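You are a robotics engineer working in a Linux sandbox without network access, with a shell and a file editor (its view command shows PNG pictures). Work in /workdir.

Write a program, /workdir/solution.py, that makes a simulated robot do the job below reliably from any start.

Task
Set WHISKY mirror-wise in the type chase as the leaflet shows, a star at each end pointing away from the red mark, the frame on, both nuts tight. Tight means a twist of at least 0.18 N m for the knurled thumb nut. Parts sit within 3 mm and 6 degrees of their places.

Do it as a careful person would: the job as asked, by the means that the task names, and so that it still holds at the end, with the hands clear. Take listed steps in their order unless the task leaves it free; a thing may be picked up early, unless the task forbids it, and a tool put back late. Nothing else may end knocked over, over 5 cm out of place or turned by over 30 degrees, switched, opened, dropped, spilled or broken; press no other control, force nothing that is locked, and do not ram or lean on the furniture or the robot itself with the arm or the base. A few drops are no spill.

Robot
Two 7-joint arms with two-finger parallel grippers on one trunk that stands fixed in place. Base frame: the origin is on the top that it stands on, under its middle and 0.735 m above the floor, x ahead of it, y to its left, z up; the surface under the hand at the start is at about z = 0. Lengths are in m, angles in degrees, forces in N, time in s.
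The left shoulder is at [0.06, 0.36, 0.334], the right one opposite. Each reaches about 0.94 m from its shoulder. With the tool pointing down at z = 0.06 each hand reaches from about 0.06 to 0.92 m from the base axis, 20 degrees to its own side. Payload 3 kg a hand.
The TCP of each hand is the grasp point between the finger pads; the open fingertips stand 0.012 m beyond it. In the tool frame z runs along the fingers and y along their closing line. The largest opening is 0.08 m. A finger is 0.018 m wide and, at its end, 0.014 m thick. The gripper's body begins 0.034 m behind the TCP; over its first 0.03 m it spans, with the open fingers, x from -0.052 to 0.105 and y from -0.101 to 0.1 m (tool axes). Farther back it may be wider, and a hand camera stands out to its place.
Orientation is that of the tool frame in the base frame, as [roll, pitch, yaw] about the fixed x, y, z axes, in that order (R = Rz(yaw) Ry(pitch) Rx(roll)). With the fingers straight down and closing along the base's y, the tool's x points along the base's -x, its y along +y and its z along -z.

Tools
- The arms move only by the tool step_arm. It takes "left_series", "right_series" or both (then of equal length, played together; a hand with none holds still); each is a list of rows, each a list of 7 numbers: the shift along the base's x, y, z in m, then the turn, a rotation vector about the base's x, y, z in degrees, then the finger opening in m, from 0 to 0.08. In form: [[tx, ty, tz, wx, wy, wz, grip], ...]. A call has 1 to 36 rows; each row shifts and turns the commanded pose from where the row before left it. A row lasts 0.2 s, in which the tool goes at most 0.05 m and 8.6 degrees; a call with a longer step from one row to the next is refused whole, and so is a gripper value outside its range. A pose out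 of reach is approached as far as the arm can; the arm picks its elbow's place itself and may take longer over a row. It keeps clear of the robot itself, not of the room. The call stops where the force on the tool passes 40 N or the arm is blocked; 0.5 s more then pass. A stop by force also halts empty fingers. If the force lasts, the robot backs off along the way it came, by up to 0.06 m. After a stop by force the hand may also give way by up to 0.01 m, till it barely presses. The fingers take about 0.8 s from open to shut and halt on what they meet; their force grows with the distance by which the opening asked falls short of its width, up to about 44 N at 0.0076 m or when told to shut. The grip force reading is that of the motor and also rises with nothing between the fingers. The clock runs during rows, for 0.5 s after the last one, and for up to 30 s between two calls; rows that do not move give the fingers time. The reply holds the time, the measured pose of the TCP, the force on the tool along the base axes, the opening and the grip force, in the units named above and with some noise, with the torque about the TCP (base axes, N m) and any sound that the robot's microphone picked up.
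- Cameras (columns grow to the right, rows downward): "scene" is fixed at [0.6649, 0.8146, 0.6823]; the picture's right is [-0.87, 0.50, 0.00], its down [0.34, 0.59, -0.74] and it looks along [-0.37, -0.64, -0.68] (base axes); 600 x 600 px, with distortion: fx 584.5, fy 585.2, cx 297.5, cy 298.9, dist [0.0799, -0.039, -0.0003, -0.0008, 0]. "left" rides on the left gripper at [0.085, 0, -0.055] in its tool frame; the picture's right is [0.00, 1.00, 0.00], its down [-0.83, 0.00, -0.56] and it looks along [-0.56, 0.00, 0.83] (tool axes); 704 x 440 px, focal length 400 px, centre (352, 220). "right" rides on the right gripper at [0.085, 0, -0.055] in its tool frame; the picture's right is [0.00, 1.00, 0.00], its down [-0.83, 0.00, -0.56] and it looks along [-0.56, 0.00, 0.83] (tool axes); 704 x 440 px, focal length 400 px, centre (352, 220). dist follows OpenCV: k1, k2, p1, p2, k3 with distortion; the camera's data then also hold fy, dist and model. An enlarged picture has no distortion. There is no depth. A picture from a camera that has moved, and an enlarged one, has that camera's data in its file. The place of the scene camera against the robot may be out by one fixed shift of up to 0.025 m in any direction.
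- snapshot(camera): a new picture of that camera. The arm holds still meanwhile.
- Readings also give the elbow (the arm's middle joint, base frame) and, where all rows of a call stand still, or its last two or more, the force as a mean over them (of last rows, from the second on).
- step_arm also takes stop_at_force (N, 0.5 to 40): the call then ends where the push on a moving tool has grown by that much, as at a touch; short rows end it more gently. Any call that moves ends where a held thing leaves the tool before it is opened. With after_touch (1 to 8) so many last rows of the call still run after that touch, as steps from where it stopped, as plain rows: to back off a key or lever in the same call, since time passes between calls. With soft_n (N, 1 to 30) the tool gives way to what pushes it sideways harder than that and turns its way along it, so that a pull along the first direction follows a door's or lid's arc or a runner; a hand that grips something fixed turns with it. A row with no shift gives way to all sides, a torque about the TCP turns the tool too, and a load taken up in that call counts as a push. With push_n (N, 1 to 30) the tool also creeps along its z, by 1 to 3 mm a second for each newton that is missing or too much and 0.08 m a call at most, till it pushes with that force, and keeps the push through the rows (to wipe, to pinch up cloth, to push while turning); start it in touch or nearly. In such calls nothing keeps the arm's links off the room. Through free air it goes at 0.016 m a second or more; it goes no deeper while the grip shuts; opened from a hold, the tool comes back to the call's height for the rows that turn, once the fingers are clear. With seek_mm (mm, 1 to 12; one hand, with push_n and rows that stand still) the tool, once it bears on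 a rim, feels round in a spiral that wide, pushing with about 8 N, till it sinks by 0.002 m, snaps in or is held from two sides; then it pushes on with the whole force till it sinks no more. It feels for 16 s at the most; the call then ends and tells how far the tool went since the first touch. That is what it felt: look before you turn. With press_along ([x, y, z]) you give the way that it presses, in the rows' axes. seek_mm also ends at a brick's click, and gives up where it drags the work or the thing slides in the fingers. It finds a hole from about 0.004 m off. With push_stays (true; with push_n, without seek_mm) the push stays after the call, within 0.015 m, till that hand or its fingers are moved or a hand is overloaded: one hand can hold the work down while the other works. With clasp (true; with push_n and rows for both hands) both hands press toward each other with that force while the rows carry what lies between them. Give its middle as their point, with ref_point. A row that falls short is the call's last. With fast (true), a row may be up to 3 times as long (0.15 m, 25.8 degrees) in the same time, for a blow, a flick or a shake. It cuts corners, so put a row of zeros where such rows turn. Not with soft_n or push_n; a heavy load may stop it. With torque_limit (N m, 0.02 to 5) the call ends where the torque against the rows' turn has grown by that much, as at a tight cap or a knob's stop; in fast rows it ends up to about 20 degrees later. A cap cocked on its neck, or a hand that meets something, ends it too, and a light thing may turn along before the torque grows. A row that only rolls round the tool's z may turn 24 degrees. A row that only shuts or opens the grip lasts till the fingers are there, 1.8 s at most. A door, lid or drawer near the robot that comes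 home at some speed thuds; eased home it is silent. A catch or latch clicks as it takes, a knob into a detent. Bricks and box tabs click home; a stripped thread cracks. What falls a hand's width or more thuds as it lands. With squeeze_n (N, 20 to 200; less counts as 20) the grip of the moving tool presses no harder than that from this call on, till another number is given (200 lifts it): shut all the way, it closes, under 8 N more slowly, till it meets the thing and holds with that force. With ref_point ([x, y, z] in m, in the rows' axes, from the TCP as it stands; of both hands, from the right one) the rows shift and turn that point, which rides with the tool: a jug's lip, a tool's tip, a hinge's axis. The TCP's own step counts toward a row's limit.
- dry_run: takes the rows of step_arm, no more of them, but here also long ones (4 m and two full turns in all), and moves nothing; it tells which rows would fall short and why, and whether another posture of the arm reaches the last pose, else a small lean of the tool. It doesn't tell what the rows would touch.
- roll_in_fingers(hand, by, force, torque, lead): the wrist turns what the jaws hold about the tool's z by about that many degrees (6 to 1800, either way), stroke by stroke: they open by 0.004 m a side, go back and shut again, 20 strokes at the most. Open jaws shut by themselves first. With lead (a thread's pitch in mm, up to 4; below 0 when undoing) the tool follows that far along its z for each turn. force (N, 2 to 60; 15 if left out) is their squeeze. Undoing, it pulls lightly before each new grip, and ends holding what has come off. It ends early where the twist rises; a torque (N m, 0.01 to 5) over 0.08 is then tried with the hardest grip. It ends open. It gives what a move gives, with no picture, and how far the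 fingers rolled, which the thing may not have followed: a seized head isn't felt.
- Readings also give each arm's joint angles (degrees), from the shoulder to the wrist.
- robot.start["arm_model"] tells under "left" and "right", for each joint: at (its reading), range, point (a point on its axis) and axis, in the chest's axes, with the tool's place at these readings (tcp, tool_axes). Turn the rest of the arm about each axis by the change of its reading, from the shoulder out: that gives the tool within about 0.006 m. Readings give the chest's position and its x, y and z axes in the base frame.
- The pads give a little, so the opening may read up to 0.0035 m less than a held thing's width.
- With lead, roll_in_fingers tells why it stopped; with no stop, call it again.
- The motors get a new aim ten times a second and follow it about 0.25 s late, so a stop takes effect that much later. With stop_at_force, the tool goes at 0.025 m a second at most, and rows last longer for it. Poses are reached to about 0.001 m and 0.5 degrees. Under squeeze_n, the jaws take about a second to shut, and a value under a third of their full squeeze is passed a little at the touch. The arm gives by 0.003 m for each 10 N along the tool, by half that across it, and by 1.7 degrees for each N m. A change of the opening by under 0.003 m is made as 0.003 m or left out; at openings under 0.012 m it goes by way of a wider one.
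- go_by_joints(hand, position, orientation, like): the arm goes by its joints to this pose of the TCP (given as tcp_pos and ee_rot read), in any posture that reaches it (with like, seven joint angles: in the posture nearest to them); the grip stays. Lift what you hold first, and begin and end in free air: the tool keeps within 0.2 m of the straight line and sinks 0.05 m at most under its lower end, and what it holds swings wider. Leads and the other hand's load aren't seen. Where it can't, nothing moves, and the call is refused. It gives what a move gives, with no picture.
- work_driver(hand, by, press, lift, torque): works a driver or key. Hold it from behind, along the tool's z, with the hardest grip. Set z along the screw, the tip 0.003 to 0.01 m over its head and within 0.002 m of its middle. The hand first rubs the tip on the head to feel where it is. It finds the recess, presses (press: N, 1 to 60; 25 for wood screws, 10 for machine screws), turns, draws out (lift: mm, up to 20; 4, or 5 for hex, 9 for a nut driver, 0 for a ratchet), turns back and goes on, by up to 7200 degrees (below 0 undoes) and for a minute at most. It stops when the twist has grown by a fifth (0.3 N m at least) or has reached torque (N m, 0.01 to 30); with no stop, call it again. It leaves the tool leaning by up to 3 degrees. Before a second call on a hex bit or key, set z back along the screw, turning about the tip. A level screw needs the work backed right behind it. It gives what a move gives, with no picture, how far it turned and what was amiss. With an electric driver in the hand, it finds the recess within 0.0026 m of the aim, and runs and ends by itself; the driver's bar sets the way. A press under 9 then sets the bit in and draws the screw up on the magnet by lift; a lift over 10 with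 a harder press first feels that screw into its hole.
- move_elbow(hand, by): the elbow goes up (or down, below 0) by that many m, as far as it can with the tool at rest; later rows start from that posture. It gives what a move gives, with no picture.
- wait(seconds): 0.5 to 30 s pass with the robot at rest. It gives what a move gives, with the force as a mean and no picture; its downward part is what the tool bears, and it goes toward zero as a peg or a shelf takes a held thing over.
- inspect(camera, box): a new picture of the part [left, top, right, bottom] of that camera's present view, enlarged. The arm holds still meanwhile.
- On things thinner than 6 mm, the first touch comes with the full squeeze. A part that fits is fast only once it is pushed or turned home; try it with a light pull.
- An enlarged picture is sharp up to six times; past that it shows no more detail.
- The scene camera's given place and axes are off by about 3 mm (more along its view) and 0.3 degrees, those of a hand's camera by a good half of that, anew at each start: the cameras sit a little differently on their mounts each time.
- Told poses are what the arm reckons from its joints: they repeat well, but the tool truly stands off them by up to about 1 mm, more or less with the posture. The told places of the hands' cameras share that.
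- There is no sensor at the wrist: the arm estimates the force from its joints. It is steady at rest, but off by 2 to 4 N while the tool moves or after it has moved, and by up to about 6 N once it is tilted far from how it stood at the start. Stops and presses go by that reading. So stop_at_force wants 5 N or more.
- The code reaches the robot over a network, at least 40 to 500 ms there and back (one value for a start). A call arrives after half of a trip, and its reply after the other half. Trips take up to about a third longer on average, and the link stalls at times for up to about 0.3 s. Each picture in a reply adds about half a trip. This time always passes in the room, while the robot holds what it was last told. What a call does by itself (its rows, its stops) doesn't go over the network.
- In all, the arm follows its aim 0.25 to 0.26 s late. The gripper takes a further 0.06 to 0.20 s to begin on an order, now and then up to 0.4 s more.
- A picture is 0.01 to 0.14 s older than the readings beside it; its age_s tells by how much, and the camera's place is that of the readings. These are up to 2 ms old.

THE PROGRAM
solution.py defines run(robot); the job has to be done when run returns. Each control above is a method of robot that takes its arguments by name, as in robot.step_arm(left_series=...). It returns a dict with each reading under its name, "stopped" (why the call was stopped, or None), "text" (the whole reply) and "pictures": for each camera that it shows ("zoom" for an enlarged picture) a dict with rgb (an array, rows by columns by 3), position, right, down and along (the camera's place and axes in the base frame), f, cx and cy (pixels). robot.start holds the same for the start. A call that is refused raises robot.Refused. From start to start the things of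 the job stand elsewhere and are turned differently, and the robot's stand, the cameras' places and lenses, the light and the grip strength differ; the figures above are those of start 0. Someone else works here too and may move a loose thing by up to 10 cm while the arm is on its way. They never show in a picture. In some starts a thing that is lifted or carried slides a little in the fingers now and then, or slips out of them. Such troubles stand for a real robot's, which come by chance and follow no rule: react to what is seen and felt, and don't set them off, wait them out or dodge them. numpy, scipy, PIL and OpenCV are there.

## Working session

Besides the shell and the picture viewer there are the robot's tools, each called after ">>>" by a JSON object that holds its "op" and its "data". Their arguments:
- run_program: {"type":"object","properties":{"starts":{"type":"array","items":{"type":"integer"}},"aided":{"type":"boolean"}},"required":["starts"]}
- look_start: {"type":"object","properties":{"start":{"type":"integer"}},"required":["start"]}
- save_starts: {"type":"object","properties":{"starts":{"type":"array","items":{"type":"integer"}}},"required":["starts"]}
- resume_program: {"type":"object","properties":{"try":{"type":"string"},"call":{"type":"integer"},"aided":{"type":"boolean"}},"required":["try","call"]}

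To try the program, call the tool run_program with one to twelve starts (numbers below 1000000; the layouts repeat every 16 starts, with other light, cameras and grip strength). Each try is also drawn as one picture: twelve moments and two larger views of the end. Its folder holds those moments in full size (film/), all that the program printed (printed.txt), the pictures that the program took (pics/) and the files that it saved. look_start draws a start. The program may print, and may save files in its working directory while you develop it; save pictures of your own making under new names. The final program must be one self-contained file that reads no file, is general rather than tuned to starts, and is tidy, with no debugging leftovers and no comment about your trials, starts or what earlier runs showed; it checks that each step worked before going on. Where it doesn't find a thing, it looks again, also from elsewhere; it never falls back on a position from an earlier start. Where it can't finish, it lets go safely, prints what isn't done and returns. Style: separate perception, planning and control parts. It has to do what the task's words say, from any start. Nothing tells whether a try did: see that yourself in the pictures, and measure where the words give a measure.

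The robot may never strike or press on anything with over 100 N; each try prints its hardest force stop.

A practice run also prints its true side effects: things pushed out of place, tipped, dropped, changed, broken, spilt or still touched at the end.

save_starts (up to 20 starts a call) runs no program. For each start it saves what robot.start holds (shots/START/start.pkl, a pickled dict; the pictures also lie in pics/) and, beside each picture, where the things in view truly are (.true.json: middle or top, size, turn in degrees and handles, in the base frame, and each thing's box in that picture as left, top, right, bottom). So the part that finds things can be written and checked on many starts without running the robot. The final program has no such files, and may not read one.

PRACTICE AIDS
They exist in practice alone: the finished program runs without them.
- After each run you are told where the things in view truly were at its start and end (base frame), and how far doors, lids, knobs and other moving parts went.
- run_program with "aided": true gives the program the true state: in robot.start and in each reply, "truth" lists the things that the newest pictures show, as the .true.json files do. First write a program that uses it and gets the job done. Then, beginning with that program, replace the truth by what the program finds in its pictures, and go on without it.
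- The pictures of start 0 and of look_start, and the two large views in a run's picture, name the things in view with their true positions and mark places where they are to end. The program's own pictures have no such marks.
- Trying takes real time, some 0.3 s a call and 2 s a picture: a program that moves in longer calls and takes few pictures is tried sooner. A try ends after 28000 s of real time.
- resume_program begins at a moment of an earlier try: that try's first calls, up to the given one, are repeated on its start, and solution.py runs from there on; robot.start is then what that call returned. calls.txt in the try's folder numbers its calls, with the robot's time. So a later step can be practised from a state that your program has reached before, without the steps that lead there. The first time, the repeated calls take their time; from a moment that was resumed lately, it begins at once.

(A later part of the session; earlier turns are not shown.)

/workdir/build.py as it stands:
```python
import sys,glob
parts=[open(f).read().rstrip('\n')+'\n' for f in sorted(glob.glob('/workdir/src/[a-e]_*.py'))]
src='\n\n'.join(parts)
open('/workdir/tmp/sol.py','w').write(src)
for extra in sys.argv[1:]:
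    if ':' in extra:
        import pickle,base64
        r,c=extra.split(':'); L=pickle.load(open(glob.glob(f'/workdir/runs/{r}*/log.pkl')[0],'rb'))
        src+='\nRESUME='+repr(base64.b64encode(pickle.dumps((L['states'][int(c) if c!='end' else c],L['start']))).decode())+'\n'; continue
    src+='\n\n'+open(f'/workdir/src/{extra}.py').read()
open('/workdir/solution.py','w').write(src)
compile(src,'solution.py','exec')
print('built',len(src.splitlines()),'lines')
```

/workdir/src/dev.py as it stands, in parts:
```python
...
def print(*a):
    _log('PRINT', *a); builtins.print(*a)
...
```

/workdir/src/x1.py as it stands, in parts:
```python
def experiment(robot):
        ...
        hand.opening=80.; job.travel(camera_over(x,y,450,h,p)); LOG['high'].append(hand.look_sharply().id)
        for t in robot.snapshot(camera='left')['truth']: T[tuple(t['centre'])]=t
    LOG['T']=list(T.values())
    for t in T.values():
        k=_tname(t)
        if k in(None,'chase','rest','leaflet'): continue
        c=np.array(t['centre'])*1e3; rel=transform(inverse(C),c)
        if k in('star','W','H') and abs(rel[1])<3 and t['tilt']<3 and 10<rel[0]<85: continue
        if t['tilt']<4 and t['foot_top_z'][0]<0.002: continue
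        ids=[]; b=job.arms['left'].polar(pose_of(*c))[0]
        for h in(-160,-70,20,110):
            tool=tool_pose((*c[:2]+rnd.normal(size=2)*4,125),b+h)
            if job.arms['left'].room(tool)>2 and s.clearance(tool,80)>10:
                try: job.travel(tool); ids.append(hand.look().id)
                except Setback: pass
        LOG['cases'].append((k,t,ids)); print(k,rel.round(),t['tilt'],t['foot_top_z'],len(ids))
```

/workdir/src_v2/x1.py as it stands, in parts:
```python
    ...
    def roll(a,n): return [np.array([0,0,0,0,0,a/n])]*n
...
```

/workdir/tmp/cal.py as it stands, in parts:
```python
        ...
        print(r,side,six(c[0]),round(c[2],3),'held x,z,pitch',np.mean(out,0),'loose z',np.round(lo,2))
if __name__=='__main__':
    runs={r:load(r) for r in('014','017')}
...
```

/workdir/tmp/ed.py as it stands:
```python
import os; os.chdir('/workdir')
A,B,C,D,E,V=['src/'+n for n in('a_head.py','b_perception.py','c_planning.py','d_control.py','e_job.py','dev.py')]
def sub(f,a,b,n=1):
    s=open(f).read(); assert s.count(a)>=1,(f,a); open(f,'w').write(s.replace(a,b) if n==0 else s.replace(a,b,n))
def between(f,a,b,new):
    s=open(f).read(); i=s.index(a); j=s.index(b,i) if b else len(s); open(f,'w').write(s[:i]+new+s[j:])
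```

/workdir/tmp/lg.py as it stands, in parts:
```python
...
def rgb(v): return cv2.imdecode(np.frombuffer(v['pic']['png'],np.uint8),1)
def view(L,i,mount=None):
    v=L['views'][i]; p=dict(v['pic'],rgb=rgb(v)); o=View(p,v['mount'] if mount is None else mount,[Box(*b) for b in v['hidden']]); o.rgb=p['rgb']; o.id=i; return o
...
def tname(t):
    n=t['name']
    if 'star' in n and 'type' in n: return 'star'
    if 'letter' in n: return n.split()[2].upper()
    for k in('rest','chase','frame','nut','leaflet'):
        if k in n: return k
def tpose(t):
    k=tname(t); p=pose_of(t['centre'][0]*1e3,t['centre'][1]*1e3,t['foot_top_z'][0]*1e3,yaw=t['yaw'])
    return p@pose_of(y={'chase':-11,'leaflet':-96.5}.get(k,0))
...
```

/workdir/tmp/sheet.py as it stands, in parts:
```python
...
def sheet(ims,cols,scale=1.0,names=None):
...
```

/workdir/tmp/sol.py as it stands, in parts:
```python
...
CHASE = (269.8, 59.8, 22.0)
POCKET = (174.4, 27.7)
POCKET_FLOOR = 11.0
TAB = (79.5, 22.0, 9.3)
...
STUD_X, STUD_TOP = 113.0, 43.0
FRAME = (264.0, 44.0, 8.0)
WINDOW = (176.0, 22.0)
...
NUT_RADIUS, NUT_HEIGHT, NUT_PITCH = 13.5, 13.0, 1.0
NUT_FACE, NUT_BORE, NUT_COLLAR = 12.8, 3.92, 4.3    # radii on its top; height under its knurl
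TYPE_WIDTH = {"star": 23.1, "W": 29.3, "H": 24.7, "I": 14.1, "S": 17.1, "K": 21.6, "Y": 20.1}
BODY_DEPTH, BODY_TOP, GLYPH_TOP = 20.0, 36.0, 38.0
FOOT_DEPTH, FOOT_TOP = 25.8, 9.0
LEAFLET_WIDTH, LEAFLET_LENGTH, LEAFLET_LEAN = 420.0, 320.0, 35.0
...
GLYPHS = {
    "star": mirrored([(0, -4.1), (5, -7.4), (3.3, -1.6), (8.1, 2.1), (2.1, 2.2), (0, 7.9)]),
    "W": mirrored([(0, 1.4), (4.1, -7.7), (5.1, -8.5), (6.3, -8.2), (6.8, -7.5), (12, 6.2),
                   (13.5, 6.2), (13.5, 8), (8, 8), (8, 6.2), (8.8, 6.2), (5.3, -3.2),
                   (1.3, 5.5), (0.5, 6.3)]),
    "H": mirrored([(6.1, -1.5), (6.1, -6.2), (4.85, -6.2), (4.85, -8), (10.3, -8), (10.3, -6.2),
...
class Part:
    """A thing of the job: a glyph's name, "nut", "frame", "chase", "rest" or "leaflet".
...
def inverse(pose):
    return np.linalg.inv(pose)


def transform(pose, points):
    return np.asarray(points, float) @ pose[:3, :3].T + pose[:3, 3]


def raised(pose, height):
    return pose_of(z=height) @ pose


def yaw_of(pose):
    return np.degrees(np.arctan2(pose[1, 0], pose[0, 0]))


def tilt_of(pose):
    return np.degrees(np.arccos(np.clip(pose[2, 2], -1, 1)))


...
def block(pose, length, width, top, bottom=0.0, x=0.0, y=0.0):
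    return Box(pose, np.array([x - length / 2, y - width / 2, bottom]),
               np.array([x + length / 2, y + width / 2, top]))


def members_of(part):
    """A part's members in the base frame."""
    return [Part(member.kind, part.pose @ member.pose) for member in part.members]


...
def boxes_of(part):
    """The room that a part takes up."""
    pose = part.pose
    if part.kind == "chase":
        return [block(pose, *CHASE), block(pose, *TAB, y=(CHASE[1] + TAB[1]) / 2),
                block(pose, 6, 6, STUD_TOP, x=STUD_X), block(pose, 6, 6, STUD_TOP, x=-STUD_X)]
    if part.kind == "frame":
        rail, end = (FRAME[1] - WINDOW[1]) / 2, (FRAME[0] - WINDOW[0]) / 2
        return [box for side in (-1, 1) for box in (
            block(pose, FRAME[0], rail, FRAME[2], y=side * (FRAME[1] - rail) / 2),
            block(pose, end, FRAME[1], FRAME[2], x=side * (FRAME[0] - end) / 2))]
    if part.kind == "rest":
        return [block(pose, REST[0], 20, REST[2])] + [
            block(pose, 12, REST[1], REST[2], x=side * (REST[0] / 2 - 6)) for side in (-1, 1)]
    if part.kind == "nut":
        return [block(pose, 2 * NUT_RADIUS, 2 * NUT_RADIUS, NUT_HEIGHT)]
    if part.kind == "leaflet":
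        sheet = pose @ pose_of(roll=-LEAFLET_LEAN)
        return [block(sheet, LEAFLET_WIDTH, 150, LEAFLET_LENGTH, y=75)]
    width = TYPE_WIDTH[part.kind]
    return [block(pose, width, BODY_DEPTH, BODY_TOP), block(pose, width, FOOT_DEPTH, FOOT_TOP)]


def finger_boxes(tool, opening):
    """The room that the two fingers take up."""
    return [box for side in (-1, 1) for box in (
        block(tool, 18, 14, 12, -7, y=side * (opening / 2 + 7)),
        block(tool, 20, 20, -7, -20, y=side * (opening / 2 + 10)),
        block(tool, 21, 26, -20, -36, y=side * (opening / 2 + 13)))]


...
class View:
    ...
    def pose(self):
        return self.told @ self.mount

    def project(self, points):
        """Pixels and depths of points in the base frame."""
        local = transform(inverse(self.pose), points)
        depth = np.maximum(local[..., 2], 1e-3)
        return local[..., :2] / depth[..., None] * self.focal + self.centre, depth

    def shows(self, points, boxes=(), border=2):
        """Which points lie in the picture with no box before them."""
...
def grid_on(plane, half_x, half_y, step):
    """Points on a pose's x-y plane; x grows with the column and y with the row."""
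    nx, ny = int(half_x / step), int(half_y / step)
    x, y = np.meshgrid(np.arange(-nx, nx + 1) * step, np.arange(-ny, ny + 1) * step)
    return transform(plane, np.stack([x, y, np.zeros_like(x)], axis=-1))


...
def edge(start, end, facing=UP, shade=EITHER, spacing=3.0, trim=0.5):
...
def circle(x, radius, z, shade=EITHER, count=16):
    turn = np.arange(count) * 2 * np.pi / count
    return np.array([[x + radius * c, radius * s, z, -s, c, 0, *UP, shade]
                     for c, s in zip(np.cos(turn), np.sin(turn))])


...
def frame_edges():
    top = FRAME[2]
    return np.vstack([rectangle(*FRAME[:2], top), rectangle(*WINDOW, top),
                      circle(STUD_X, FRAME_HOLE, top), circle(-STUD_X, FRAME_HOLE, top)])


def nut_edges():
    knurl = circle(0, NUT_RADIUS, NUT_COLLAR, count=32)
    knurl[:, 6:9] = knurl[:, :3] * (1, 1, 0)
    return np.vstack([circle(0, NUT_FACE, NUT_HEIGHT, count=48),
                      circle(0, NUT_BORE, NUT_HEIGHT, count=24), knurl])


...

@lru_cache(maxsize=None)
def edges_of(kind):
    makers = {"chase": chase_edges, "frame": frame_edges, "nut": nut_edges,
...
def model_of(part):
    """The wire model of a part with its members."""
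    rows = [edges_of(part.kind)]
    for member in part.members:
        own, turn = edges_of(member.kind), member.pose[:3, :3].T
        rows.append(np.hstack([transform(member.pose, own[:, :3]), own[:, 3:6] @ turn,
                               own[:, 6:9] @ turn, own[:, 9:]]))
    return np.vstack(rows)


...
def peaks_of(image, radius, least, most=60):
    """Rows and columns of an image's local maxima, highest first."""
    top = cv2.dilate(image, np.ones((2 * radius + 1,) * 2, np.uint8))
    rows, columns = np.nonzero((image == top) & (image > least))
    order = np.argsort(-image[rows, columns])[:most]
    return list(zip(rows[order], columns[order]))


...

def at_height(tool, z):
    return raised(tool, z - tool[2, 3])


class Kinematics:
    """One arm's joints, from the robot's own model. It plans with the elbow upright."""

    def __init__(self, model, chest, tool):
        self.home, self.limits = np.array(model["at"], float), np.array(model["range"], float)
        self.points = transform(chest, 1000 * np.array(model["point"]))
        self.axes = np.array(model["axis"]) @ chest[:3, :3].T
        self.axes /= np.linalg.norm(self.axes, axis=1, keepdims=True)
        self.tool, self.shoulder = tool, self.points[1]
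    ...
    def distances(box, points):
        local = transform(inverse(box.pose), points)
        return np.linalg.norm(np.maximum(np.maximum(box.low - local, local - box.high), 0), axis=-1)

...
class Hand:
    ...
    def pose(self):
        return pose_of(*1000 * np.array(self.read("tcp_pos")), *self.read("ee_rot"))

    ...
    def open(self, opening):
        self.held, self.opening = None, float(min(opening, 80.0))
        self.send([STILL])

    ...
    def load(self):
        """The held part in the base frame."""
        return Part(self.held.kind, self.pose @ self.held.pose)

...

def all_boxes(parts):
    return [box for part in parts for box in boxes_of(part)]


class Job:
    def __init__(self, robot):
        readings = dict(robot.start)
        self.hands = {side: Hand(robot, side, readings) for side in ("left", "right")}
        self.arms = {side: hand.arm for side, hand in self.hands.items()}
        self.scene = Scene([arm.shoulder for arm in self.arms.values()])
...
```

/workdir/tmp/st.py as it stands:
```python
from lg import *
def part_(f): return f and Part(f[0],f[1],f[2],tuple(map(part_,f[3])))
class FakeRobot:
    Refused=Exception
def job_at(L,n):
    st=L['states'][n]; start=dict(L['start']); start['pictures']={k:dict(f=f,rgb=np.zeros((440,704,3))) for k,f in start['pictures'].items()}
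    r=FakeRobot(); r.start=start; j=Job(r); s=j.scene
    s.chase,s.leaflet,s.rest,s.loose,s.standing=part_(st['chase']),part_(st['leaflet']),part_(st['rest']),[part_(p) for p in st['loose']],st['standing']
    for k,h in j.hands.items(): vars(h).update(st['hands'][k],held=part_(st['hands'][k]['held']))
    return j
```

View /workdir/tmp/o.png

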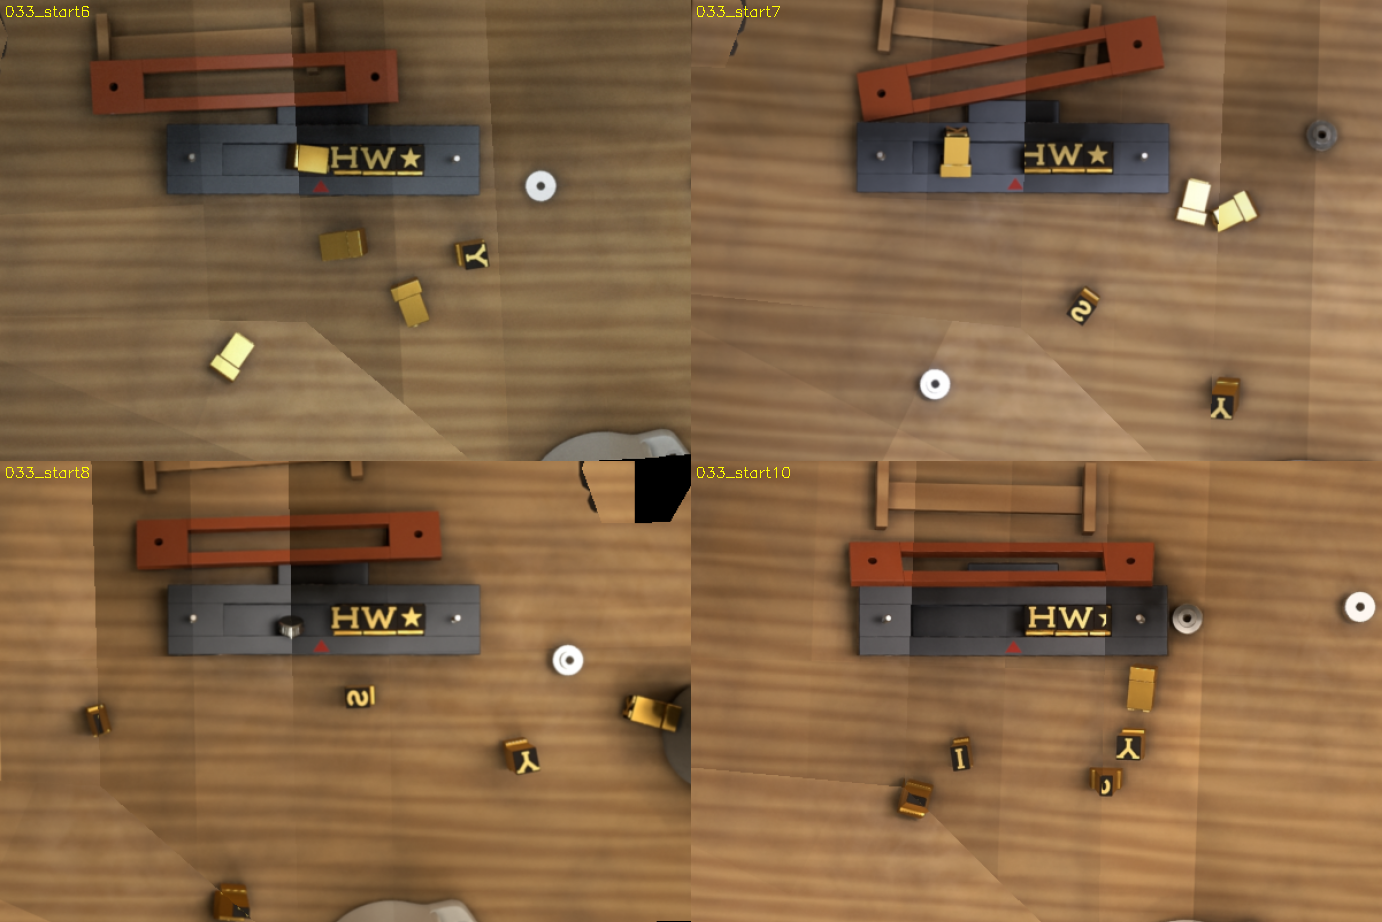

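```bash
cd /workdir && PYTHONPATH=tmp python3 - <<'EOF'
from ed import *
sub(A,"NUT_FACE, NUT_BORE, NUT_COLLAR = 12.8, 3.92, 4.3    # radii on its top; height under its knurl",
"NUT_FACE, NUT_BORE = 12.8, 3.92      # radii on its top\nNUT_COLLAR = (7.2, 4.3)              # radius and height of what is under its knurl")
sub(B,"circle(0, NUT_RADIUS, NUT_COLLAR, count=32)","circle(0, NUT_RADIUS, NUT_COLLAR[1], count=32)")
sub(A,"FOOT_DEPTH, FOOT_TOP = 25.8, 9.0","FOOT_DEPTH, FOOT_TOP = 25.8, 12.0")
sub(A,'''        return [block(pose, *CHASE), block(pose, *TAB, y=(CHASE[1] + TAB[1]) / 2),
                block(pose, 6, 6, STUD_TOP, x=STUD_X), block(pose, 6, 6, STUD_TOP, x=-STUD_X)]
    if part.kind == "frame":
        rail, end = (FRAME[1] - WINDOW[1]) / 2, (FRAME[0] - WINDOW[0]) / 2
        return [box for side in (-1, 1) for box in (
            block(pose, FRAME[0], rail, FRAME[2], y=side * (FRAME[1] - rail) / 2),
            block(pose, end, FRAME[1], FRAME[2], x=side * (FRAME[0] - end) / 2))]
''','''        return [*walls(pose, CHASE, POCKET), block(pose, *CHASE[:2], POCKET_FLOOR),
                block(pose, *TAB, y=(CHASE[1] + TAB[1]) / 2),
                block(pose, 6, 6, STUD_TOP, x=STUD_X), block(pose, 6, 6, STUD_TOP, x=-STUD_X)]
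    if part.kind == "frame":
        return walls(pose, FRAME, WINDOW)
''')
sub(A,'''def members_of(part):''','''def walls(pose, size, hole):
    """The four blocks round an oblong hole."""
    (length, width, height), (end, rail) = size, (np.array(size[:2]) - hole) / 2
    return [box for side in (-1, 1) for box in (
        block(pose, length, rail, height, y=side * (width - rail) / 2),
        block(pose, end, width, height, x=side * (length - end) / 2))]


def corners_of(box, margin=0.0):
    return transform(box.pose, list(product(*zip(box.low - margin, box.high + margin))))


def members_of(part):''')
sub(A,'''def finger_boxes(''','''def all_boxes(parts):
    return [box for part in parts for box in boxes_of(part)]


def is_fallen(part):
    return tilt_of(part.pose) > 4


def finger_boxes(''')
sub(E,'''def all_boxes(parts):
    return [box for part in parts for box in boxes_of(part)]


''','')
sub(B,'''@lru_cache(maxsize=None)
def edges_of(kind):''','''def face_edges(box):
    """The outlines of a box's six faces."""
    rows = []
    for axis, side in product(range(3), (0, 1)):
        ends = np.array([box.low, box.high])
        corners = [ends[np.roll((side, a, b), axis), range(3)]
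                   for a, b in ((0, 0), (1, 0), (1, 1), (0, 1))]
        facing = np.eye(3)[axis] * (2 * side - 1)
        rows += [edge(corners[i - 1], corners[i], facing, spacing=5) for i in range(4)]
    return np.vstack(rows)


@lru_cache(maxsize=None)
def edges_all_round(kind):
    """The wire model of a part that may lie in any way."""
    if kind == "frame":
        return frame_edges()[::2]
    if kind == "nut":
        under = np.vstack([circle(0, NUT_BORE, 0, count=10), circle(0, NUT_COLLAR[0], 0),
                           circle(0, NUT_RADIUS, NUT_COLLAR[1], count=24)])
        under[:, 8] = -1
        rims = np.vstack([circle(0, NUT_RADIUS, z, count=24) for z in (NUT_COLLAR[1], NUT_HEIGHT)]
                         + [circle(0, NUT_COLLAR[0], 0)])
        rims[:, 6:9] = rims[:, :3] * (1, 1, 0) / np.linalg.norm(rims[:, :2], axis=1, keepdims=True)
        return np.vstack([circle(0, NUT_FACE, NUT_HEIGHT, count=24),
                          circle(0, NUT_BORE, NUT_HEIGHT, count=10), under, rims])
    origin, width = np.eye(4), TYPE_WIDTH[kind]
    body = face_edges(block(origin, width, BODY_DEPTH, BODY_TOP, FOOT_TOP))
    foot = face_edges(block(origin, width, FOOT_DEPTH, FOOT_TOP))
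    outline = [(*corner, GLYPH_TOP) for corner in GLYPHS[kind]]
    glyph = [edge(a, b, spacing=5) for a, b in zip(outline, outline[1:] + outline[:1])
             if np.linalg.norm(np.subtract(a, b)) > 4]
    return np.vstack([body[body[:, 8] >= 0], foot[foot[:, 8] <= 0], *glyph])


@lru_cache(maxsize=None)
def edges_of(kind):''')
sub(B,"    rows = [edges_of(part.kind)]\n","    rows = [edges_all_round(part.kind) if tilt_of(part.pose) > 45 else edges_of(part.kind)]\n")
open(B,'a').write('''

# ---- Finding things that have fallen, and may lie in any way

class Outlines:
    """The edges in a view that the known parts do not explain."""
    DIRECTIONS = 12

    def __init__(self, view, known):
        self.view = view
        level = 16 * np.sqrt(view.image + 8)
        slopes = np.stack([cv2.Sobel(level, cv2.CV_32F, *order) for order in ((1, 0), (0, 1))])
        channel = np.linalg.norm(slopes, axis=0).argmax(axis=2)[None, ..., None]
        dx, dy = np.take_along_axis(slopes, channel, axis=3)[..., 0]
        least = max(16.0, 3 * np.median(np.hypot(dx, dy)))
        edges = cv2.Canny(dx.astype(np.int16), dy.astype(np.int16), least, 1.8 * least, L2gradient=True)
        for part in known:
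            if part.kind == "chase":    # things may lie on it, so only its own lines are wiped
                for pixel in view.project(transform(part.pose, edges_of("chase")[:, :3]))[0]:
                    cv2.circle(edges, np.clip(pixel, -9, 9999).astype(int), 4, 0, -1)
            else:
                for box in boxes_of(part):
                    pixels = np.clip(view.project(corners_of(box, 2.0))[0], -9999, 9999)
                    cv2.fillConvexPoly(edges, cv2.convexHull(pixels.astype(np.int32)), 0)
        self.edges, self.angle = edges > 0, np.arctan2(dx, -dy)
        self.distances = np.array([cv2.distanceTransform(
            np.uint8(~self.edges | (np.abs(np.cos(self.angle - angle)) < 0.95)), cv2.DIST_L2, 3)
            for angle in np.arange(self.DIRECTIONS) * np.pi / self.DIRECTIONS], np.float16)

    def clutter(self, grid):
        """At points of a level grid: how much edge lies round them in the rarer direction."""
        spread = 14 * self.view.focal / self.view.pose[2, 3] / 4
        waves = self.edges[..., None] * np.dstack([np.ones_like(self.angle), np.cos(2 * self.angle),
                                                   np.sin(2 * self.angle)])
        waves = cv2.resize(waves, None, fx=0.25, fy=0.25, interpolation=cv2.INTER_AREA)
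        waves = cv2.GaussianBlur(waves, (0, 0), spread)
        amount = waves[..., 0] - np.linalg.norm(waves[..., 1:], axis=2)
        pixels = (self.view.project(grid)[0] / 4).astype(np.float32)
        return cv2.remap(amount, pixels, None, cv2.INTER_LINEAR)

    def match(self, rows, poses, blur):
        """For each pose of a wire model: how much of it lies on edges, and how much is in view."""
        local = (inverse(self.view.pose) @ poses).astype(np.float32)
        points, way, facing = (local[:, :3, :3] @ rows[:, i:i + 3].T.astype(np.float32) for i in (0, 3, 6))
        points += local[:, :3, 3:]
        depth = points[:, 2]
        rays = points / depth[:, None]
        tangent = way[:, :2] - rays[:, :2] * way[:, 2:]
        weight = np.clip(-4 * np.sum(facing * rays, axis=1), 0, 1) * np.linalg.norm(tangent, axis=1)
        direction = np.rint(np.arctan2(tangent[:, 1], tangent[:, 0]) / np.pi * self.DIRECTIONS).astype(int)
        column, row = (np.clip(np.rint(rays[:, i] * self.view.focal + self.view.centre[i]), 0,
                               self.edges.shape[1 - i] - 1).astype(int) for i in (0, 1))
        miss = self.distances[direction % self.DIRECTIONS, row, column] * depth / self.view.focal
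        return np.sum(weight / (1 + (miss / blur) ** 2), axis=1), weight.sum(axis=1)


def middle_of(kind):
    return np.array([0, 0, {"frame": FRAME[2], "nut": NUT_HEIGHT}.get(kind, GLYPH_TOP) / 2])


def jolted(poses, kind, shift, turn, random):
    """Poses moved by chance; each turns about the part's middle."""
    result, middle = poses.copy(), middle_of(kind)
    size = random.random((len(poses), 1)) + 0.15
    turns = Rotation.from_rotvec(random.normal(size=(len(poses), 3)) * size * turn, degrees=True)
    result[:, :3, :3] = poses[:, :3, :3] @ turns.as_matrix()
    result[:, :3, 3] += (poses - result)[:, :3, :3] @ middle
    result[:, :3, 3] += random.normal(size=(len(poses), 3)) * size * shift
    return result


def search_pose(outlines, kind, poses):
    """From many guesses, climb to the pose that lays most of a part's outline on edges."""
    random, rows = np.random.default_rng(0), edges_all_round(kind)
    turn = np.array([4.0, 0.7, 0.7]) if kind == "frame" else 4.0

    def rate(poses, blur):
        hit, seen = np.sum([one.match(rows, poses, blur) for one in outlines], axis=0)
        sunk = np.maximum(-2 - (poses[:, 2, :3] @ rows[:, :3].T).min(axis=1) - poses[:, 2, 3], 0)
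        return hit - (0.4 + 0.1 * sunk) * seen, hit / seen

    for count, blur in ((160, 3), (120, 2.5), (90, 2), (60, 1.6), (40, 1.3), (25, 1), (12, 0.8), (6, 0.7), (3, 0.7)):
        poses = poses[np.argsort(-rate(poses, blur)[0])[:count]]
        for _ in range(2):
            broods = jolted(np.repeat(poses, 600 // count + 6, 0), kind, 0.6 * blur, turn * blur, random)
            broods = np.concatenate([poses[:, None], broods.reshape(count, -1, 4, 4)], axis=1)
            scores = rate(broods.reshape(-1, 4, 4), blur)[0].reshape(count, -1)
            poses = broods[range(count), scores.argmax(axis=1)]
    scores, shares = rate(poses, blur)
    return Part(kind, poses[scores.argmax()], float(shares[scores.argmax()]))


def guesses_at(kind, spot, count=3000):
    """Poses by chance round a spot; half of them lie flat on one side or another."""
    random = np.random.default_rng(0)
    angles = np.column_stack([random.choice([0, 90, 180, 270], (count, 2)), random.uniform(0, 360, count)])
    poses = np.tile(np.eye(4), (count, 1, 1))
    poses[:, :3, :3] = Rotation.from_euler("zxz", angles, degrees=True).as_matrix()
    poses[::2, :3, :3] = Rotation.random(count // 2, random_state=0).as_matrix()
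    middles = np.column_stack([random.normal(spot[:2], 4, (count, 2)), random.uniform(6, 42, count)])
    poses[:, :3, 3] = middles - poses[:, :3, :3] @ middle_of(kind)
    return poses


def find_fallen(views, known, kinds, is_likely):
    """Parts of some kinds at places where the views show something that is not known."""
    outlines = [Outlines(view, known) for view in views]
    chase = next(part.pose for part in known if part.kind == "chase")
    grid = grid_on(at_height(chase, 18), 500, 400, 3.0)
    seen = np.array([view.shows(grid, border=30) for view in views])
    clutter = np.sum([one.clutter(grid) for one in outlines] * seen, axis=0) / (seen.sum(axis=0) + 0.3)
    spots = [grid[peak] for peak in peaks_of(clutter.astype(np.float32), 5, 0.01)]
    found = []
    for spot in islice(filter(is_likely, spots), len(kinds) + 4):
        near = sorted((one for one in outlines if one.view.shows(spot, border=30)),
                      key=lambda one: np.linalg.norm(one.view.pose[:3, 3] - spot))
        found += [search_pose(near[:3], kind, guesses_at(kind, spot)) for kind in set(kinds)]
    return found
''')
between(C,'def at_height(tool, z):','class Kinematics','')
sub(A,'''def yaw_of(pose):''','''def at_height(pose, z):
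    return raised(pose, z - pose[2, 3])


def yaw_of(pose):''')
EOF
python3 build.py; cat > tmp/t6.py <<'EOF'
from st import *
import time
def known_of(L):
    j=job_at(L,'end'); s=j.scene; known=[s.chase,s.leaflet,s.rest,*members_of(s.chase)]; odd=[]
    for t in L['T']:
        k=tname(t)
        if k in(None,'chase','rest','leaflet','frame'): continue
        if t['tilt']<3 and t['foot_top_z'][0]<0.002: known.append(Part(k,tpose(t)))
        elif not(t['tilt']<3 and k in('star','W','H')): odd.append((k,t))
    return j,known,odd
def draw(v,part,im):
    rows=edges_all_round(part.kind); p=transform(part.pose,rows[:,:3]); f=np.sum(rows[:,6:9]@part.pose[:3,:3].T*(v.pose[:3,3]-p),1)>0
    for u in v.project(p[f])[0]: cv2.circle(im,tuple(np.rint(((u+.5)*2-.5)*16).astype(int)),16,(0,255,0),-1,cv2.LINE_AA,4)
    u=v.project(transform(part.pose,[(0,0,19),(0,0,50)] if part.kind!='nut' else [(0,0,6),(0,0,26)]))[0]*2
    cv2.line(im,tuple(u[0].astype(int)),tuple(u[1].astype(int)),(255,0,0),1)
if __name__=='__main__':
  ims=[];names=[]
  for run in sys.argv[1:]:
    L=load(run); V=[view(L,i) for i in L['high']]; j,known,odd=known_of(L)
    O=[Outlines(v,known) for v in V]
    for k,t in odd:
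        c=np.array(t['centre'])*1e3; spot=c+(3,-3,0)
        near=sorted((o for o in O if o.view.shows(spot,border=30)),key=lambda o:np.linalg.norm(o.view.pose[:3,3]-spot))[:3]
        t0=time.time(); p=search_pose(near,k,guesses_at(k,spot))
        print(run,k,len(near),f"{p.score:.2f} err",transform(p.pose,middle_of(k))-c,f"tilt {tilt_of(p.pose):.0f}/{t['tilt']} {time.time()-t0:.1f}s")
        o=near[0]; v=o.view; im=cv2.resize(np.ascontiguousarray(v.rgb[...,::-1]),None,fx=2,fy=2,interpolation=cv2.INTER_CUBIC)
        im[cv2.resize(o.edges.astype(np.uint8),None,fx=2,fy=2,interpolation=0)>0]//=2; draw(v,p,im)
        u=(v.project(c[None])[0][0]*2).astype(int); ims.append(cv2.copyMakeBorder(im,110,110,110,110,0)[u[1]:u[1]+220,u[0]:u[0]+220].copy()); names.append(f'{run[9:]} {k} {p.score:.2f}')
  cv2.imwrite('/workdir/tmp/o.png',sheet(ims,6,1,names))
EOF
cd tmp && python3 t6.py 033_start6 033_start7 033_start8 033_start10
```

```text
built 1914 lines
033_start6 K 3 0.47 err [0.15 0.23 0.21] tilt 98/97 0.5s
033_start6 S 3 0.79 err [ 0.26 -0.23 -0.65] tilt 90/90 0.4s
033_start6 I 3 0.77 err [ 0.68  0.45 -0.15] tilt 91/90 0.4s
033_start6 star 3 0.75 err [ 0.77 -0.58 -0.56] tilt 97/97 0.5s
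033_start7 K 3 0.67 err [ 0.66 -0.98 -0.07] tilt 60/61 0.5s
033_start7 I 3 0.75 err [-0.48  0.11  0.9 ] tilt 96/90 0.4s
033_start7 star 3 0.79 err [-0.33  0.15  0.26] tilt 90/90 0.5s
033_start7 nut 3 0.71 err [-0.49 -0.82  0.45] tilt 178/180 0.4s
033_start7 nut 3 0.74 err [ 0.6  -0.58 -0.45] tilt 178/180 0.4s
033_start8 K 1 0.78 err [ 0.71 -0.21 -0.5 ] tilt 99/97 0.2s
033_start8 nut 3 0.59 err [ 2.29 -0.34  0.06] tilt 64/63 0.4s
033_start8 nut 2 0.65 err [ 1.84 -0.42  0.69] tilt 177/180 0.3s
033_start10 K 3 0.76 err [ 0.59 -0.07 -0.07] tilt 99/97 0.5s
033_start10 nut 3 0.55 err [ 0.29 -0.95 -1.43] tilt 178/180 0.4s
```

View /workdir/tmp/o.png

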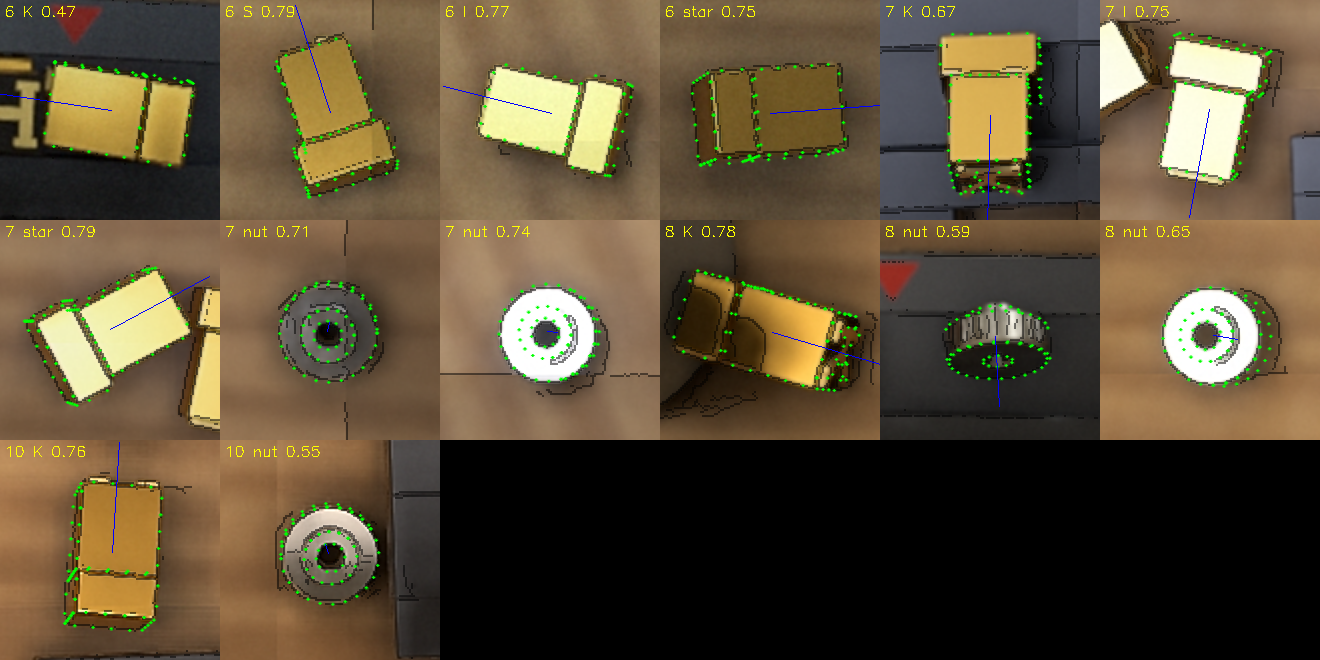

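```bash
cd /workdir && ls && wc -l src/*.py
```

```text
build.py
pics
runs
shots
solution.py
src
src_v1
src_v2
src_v3
start0
tmp
   213 src/a_head.py
   665 src/b_perception.py
   377 src/c_planning.py
   207 src/d_control.py
   121 src/dev.py
   444 src/e_job.py
    50 src/x1.py
  2077 total
```

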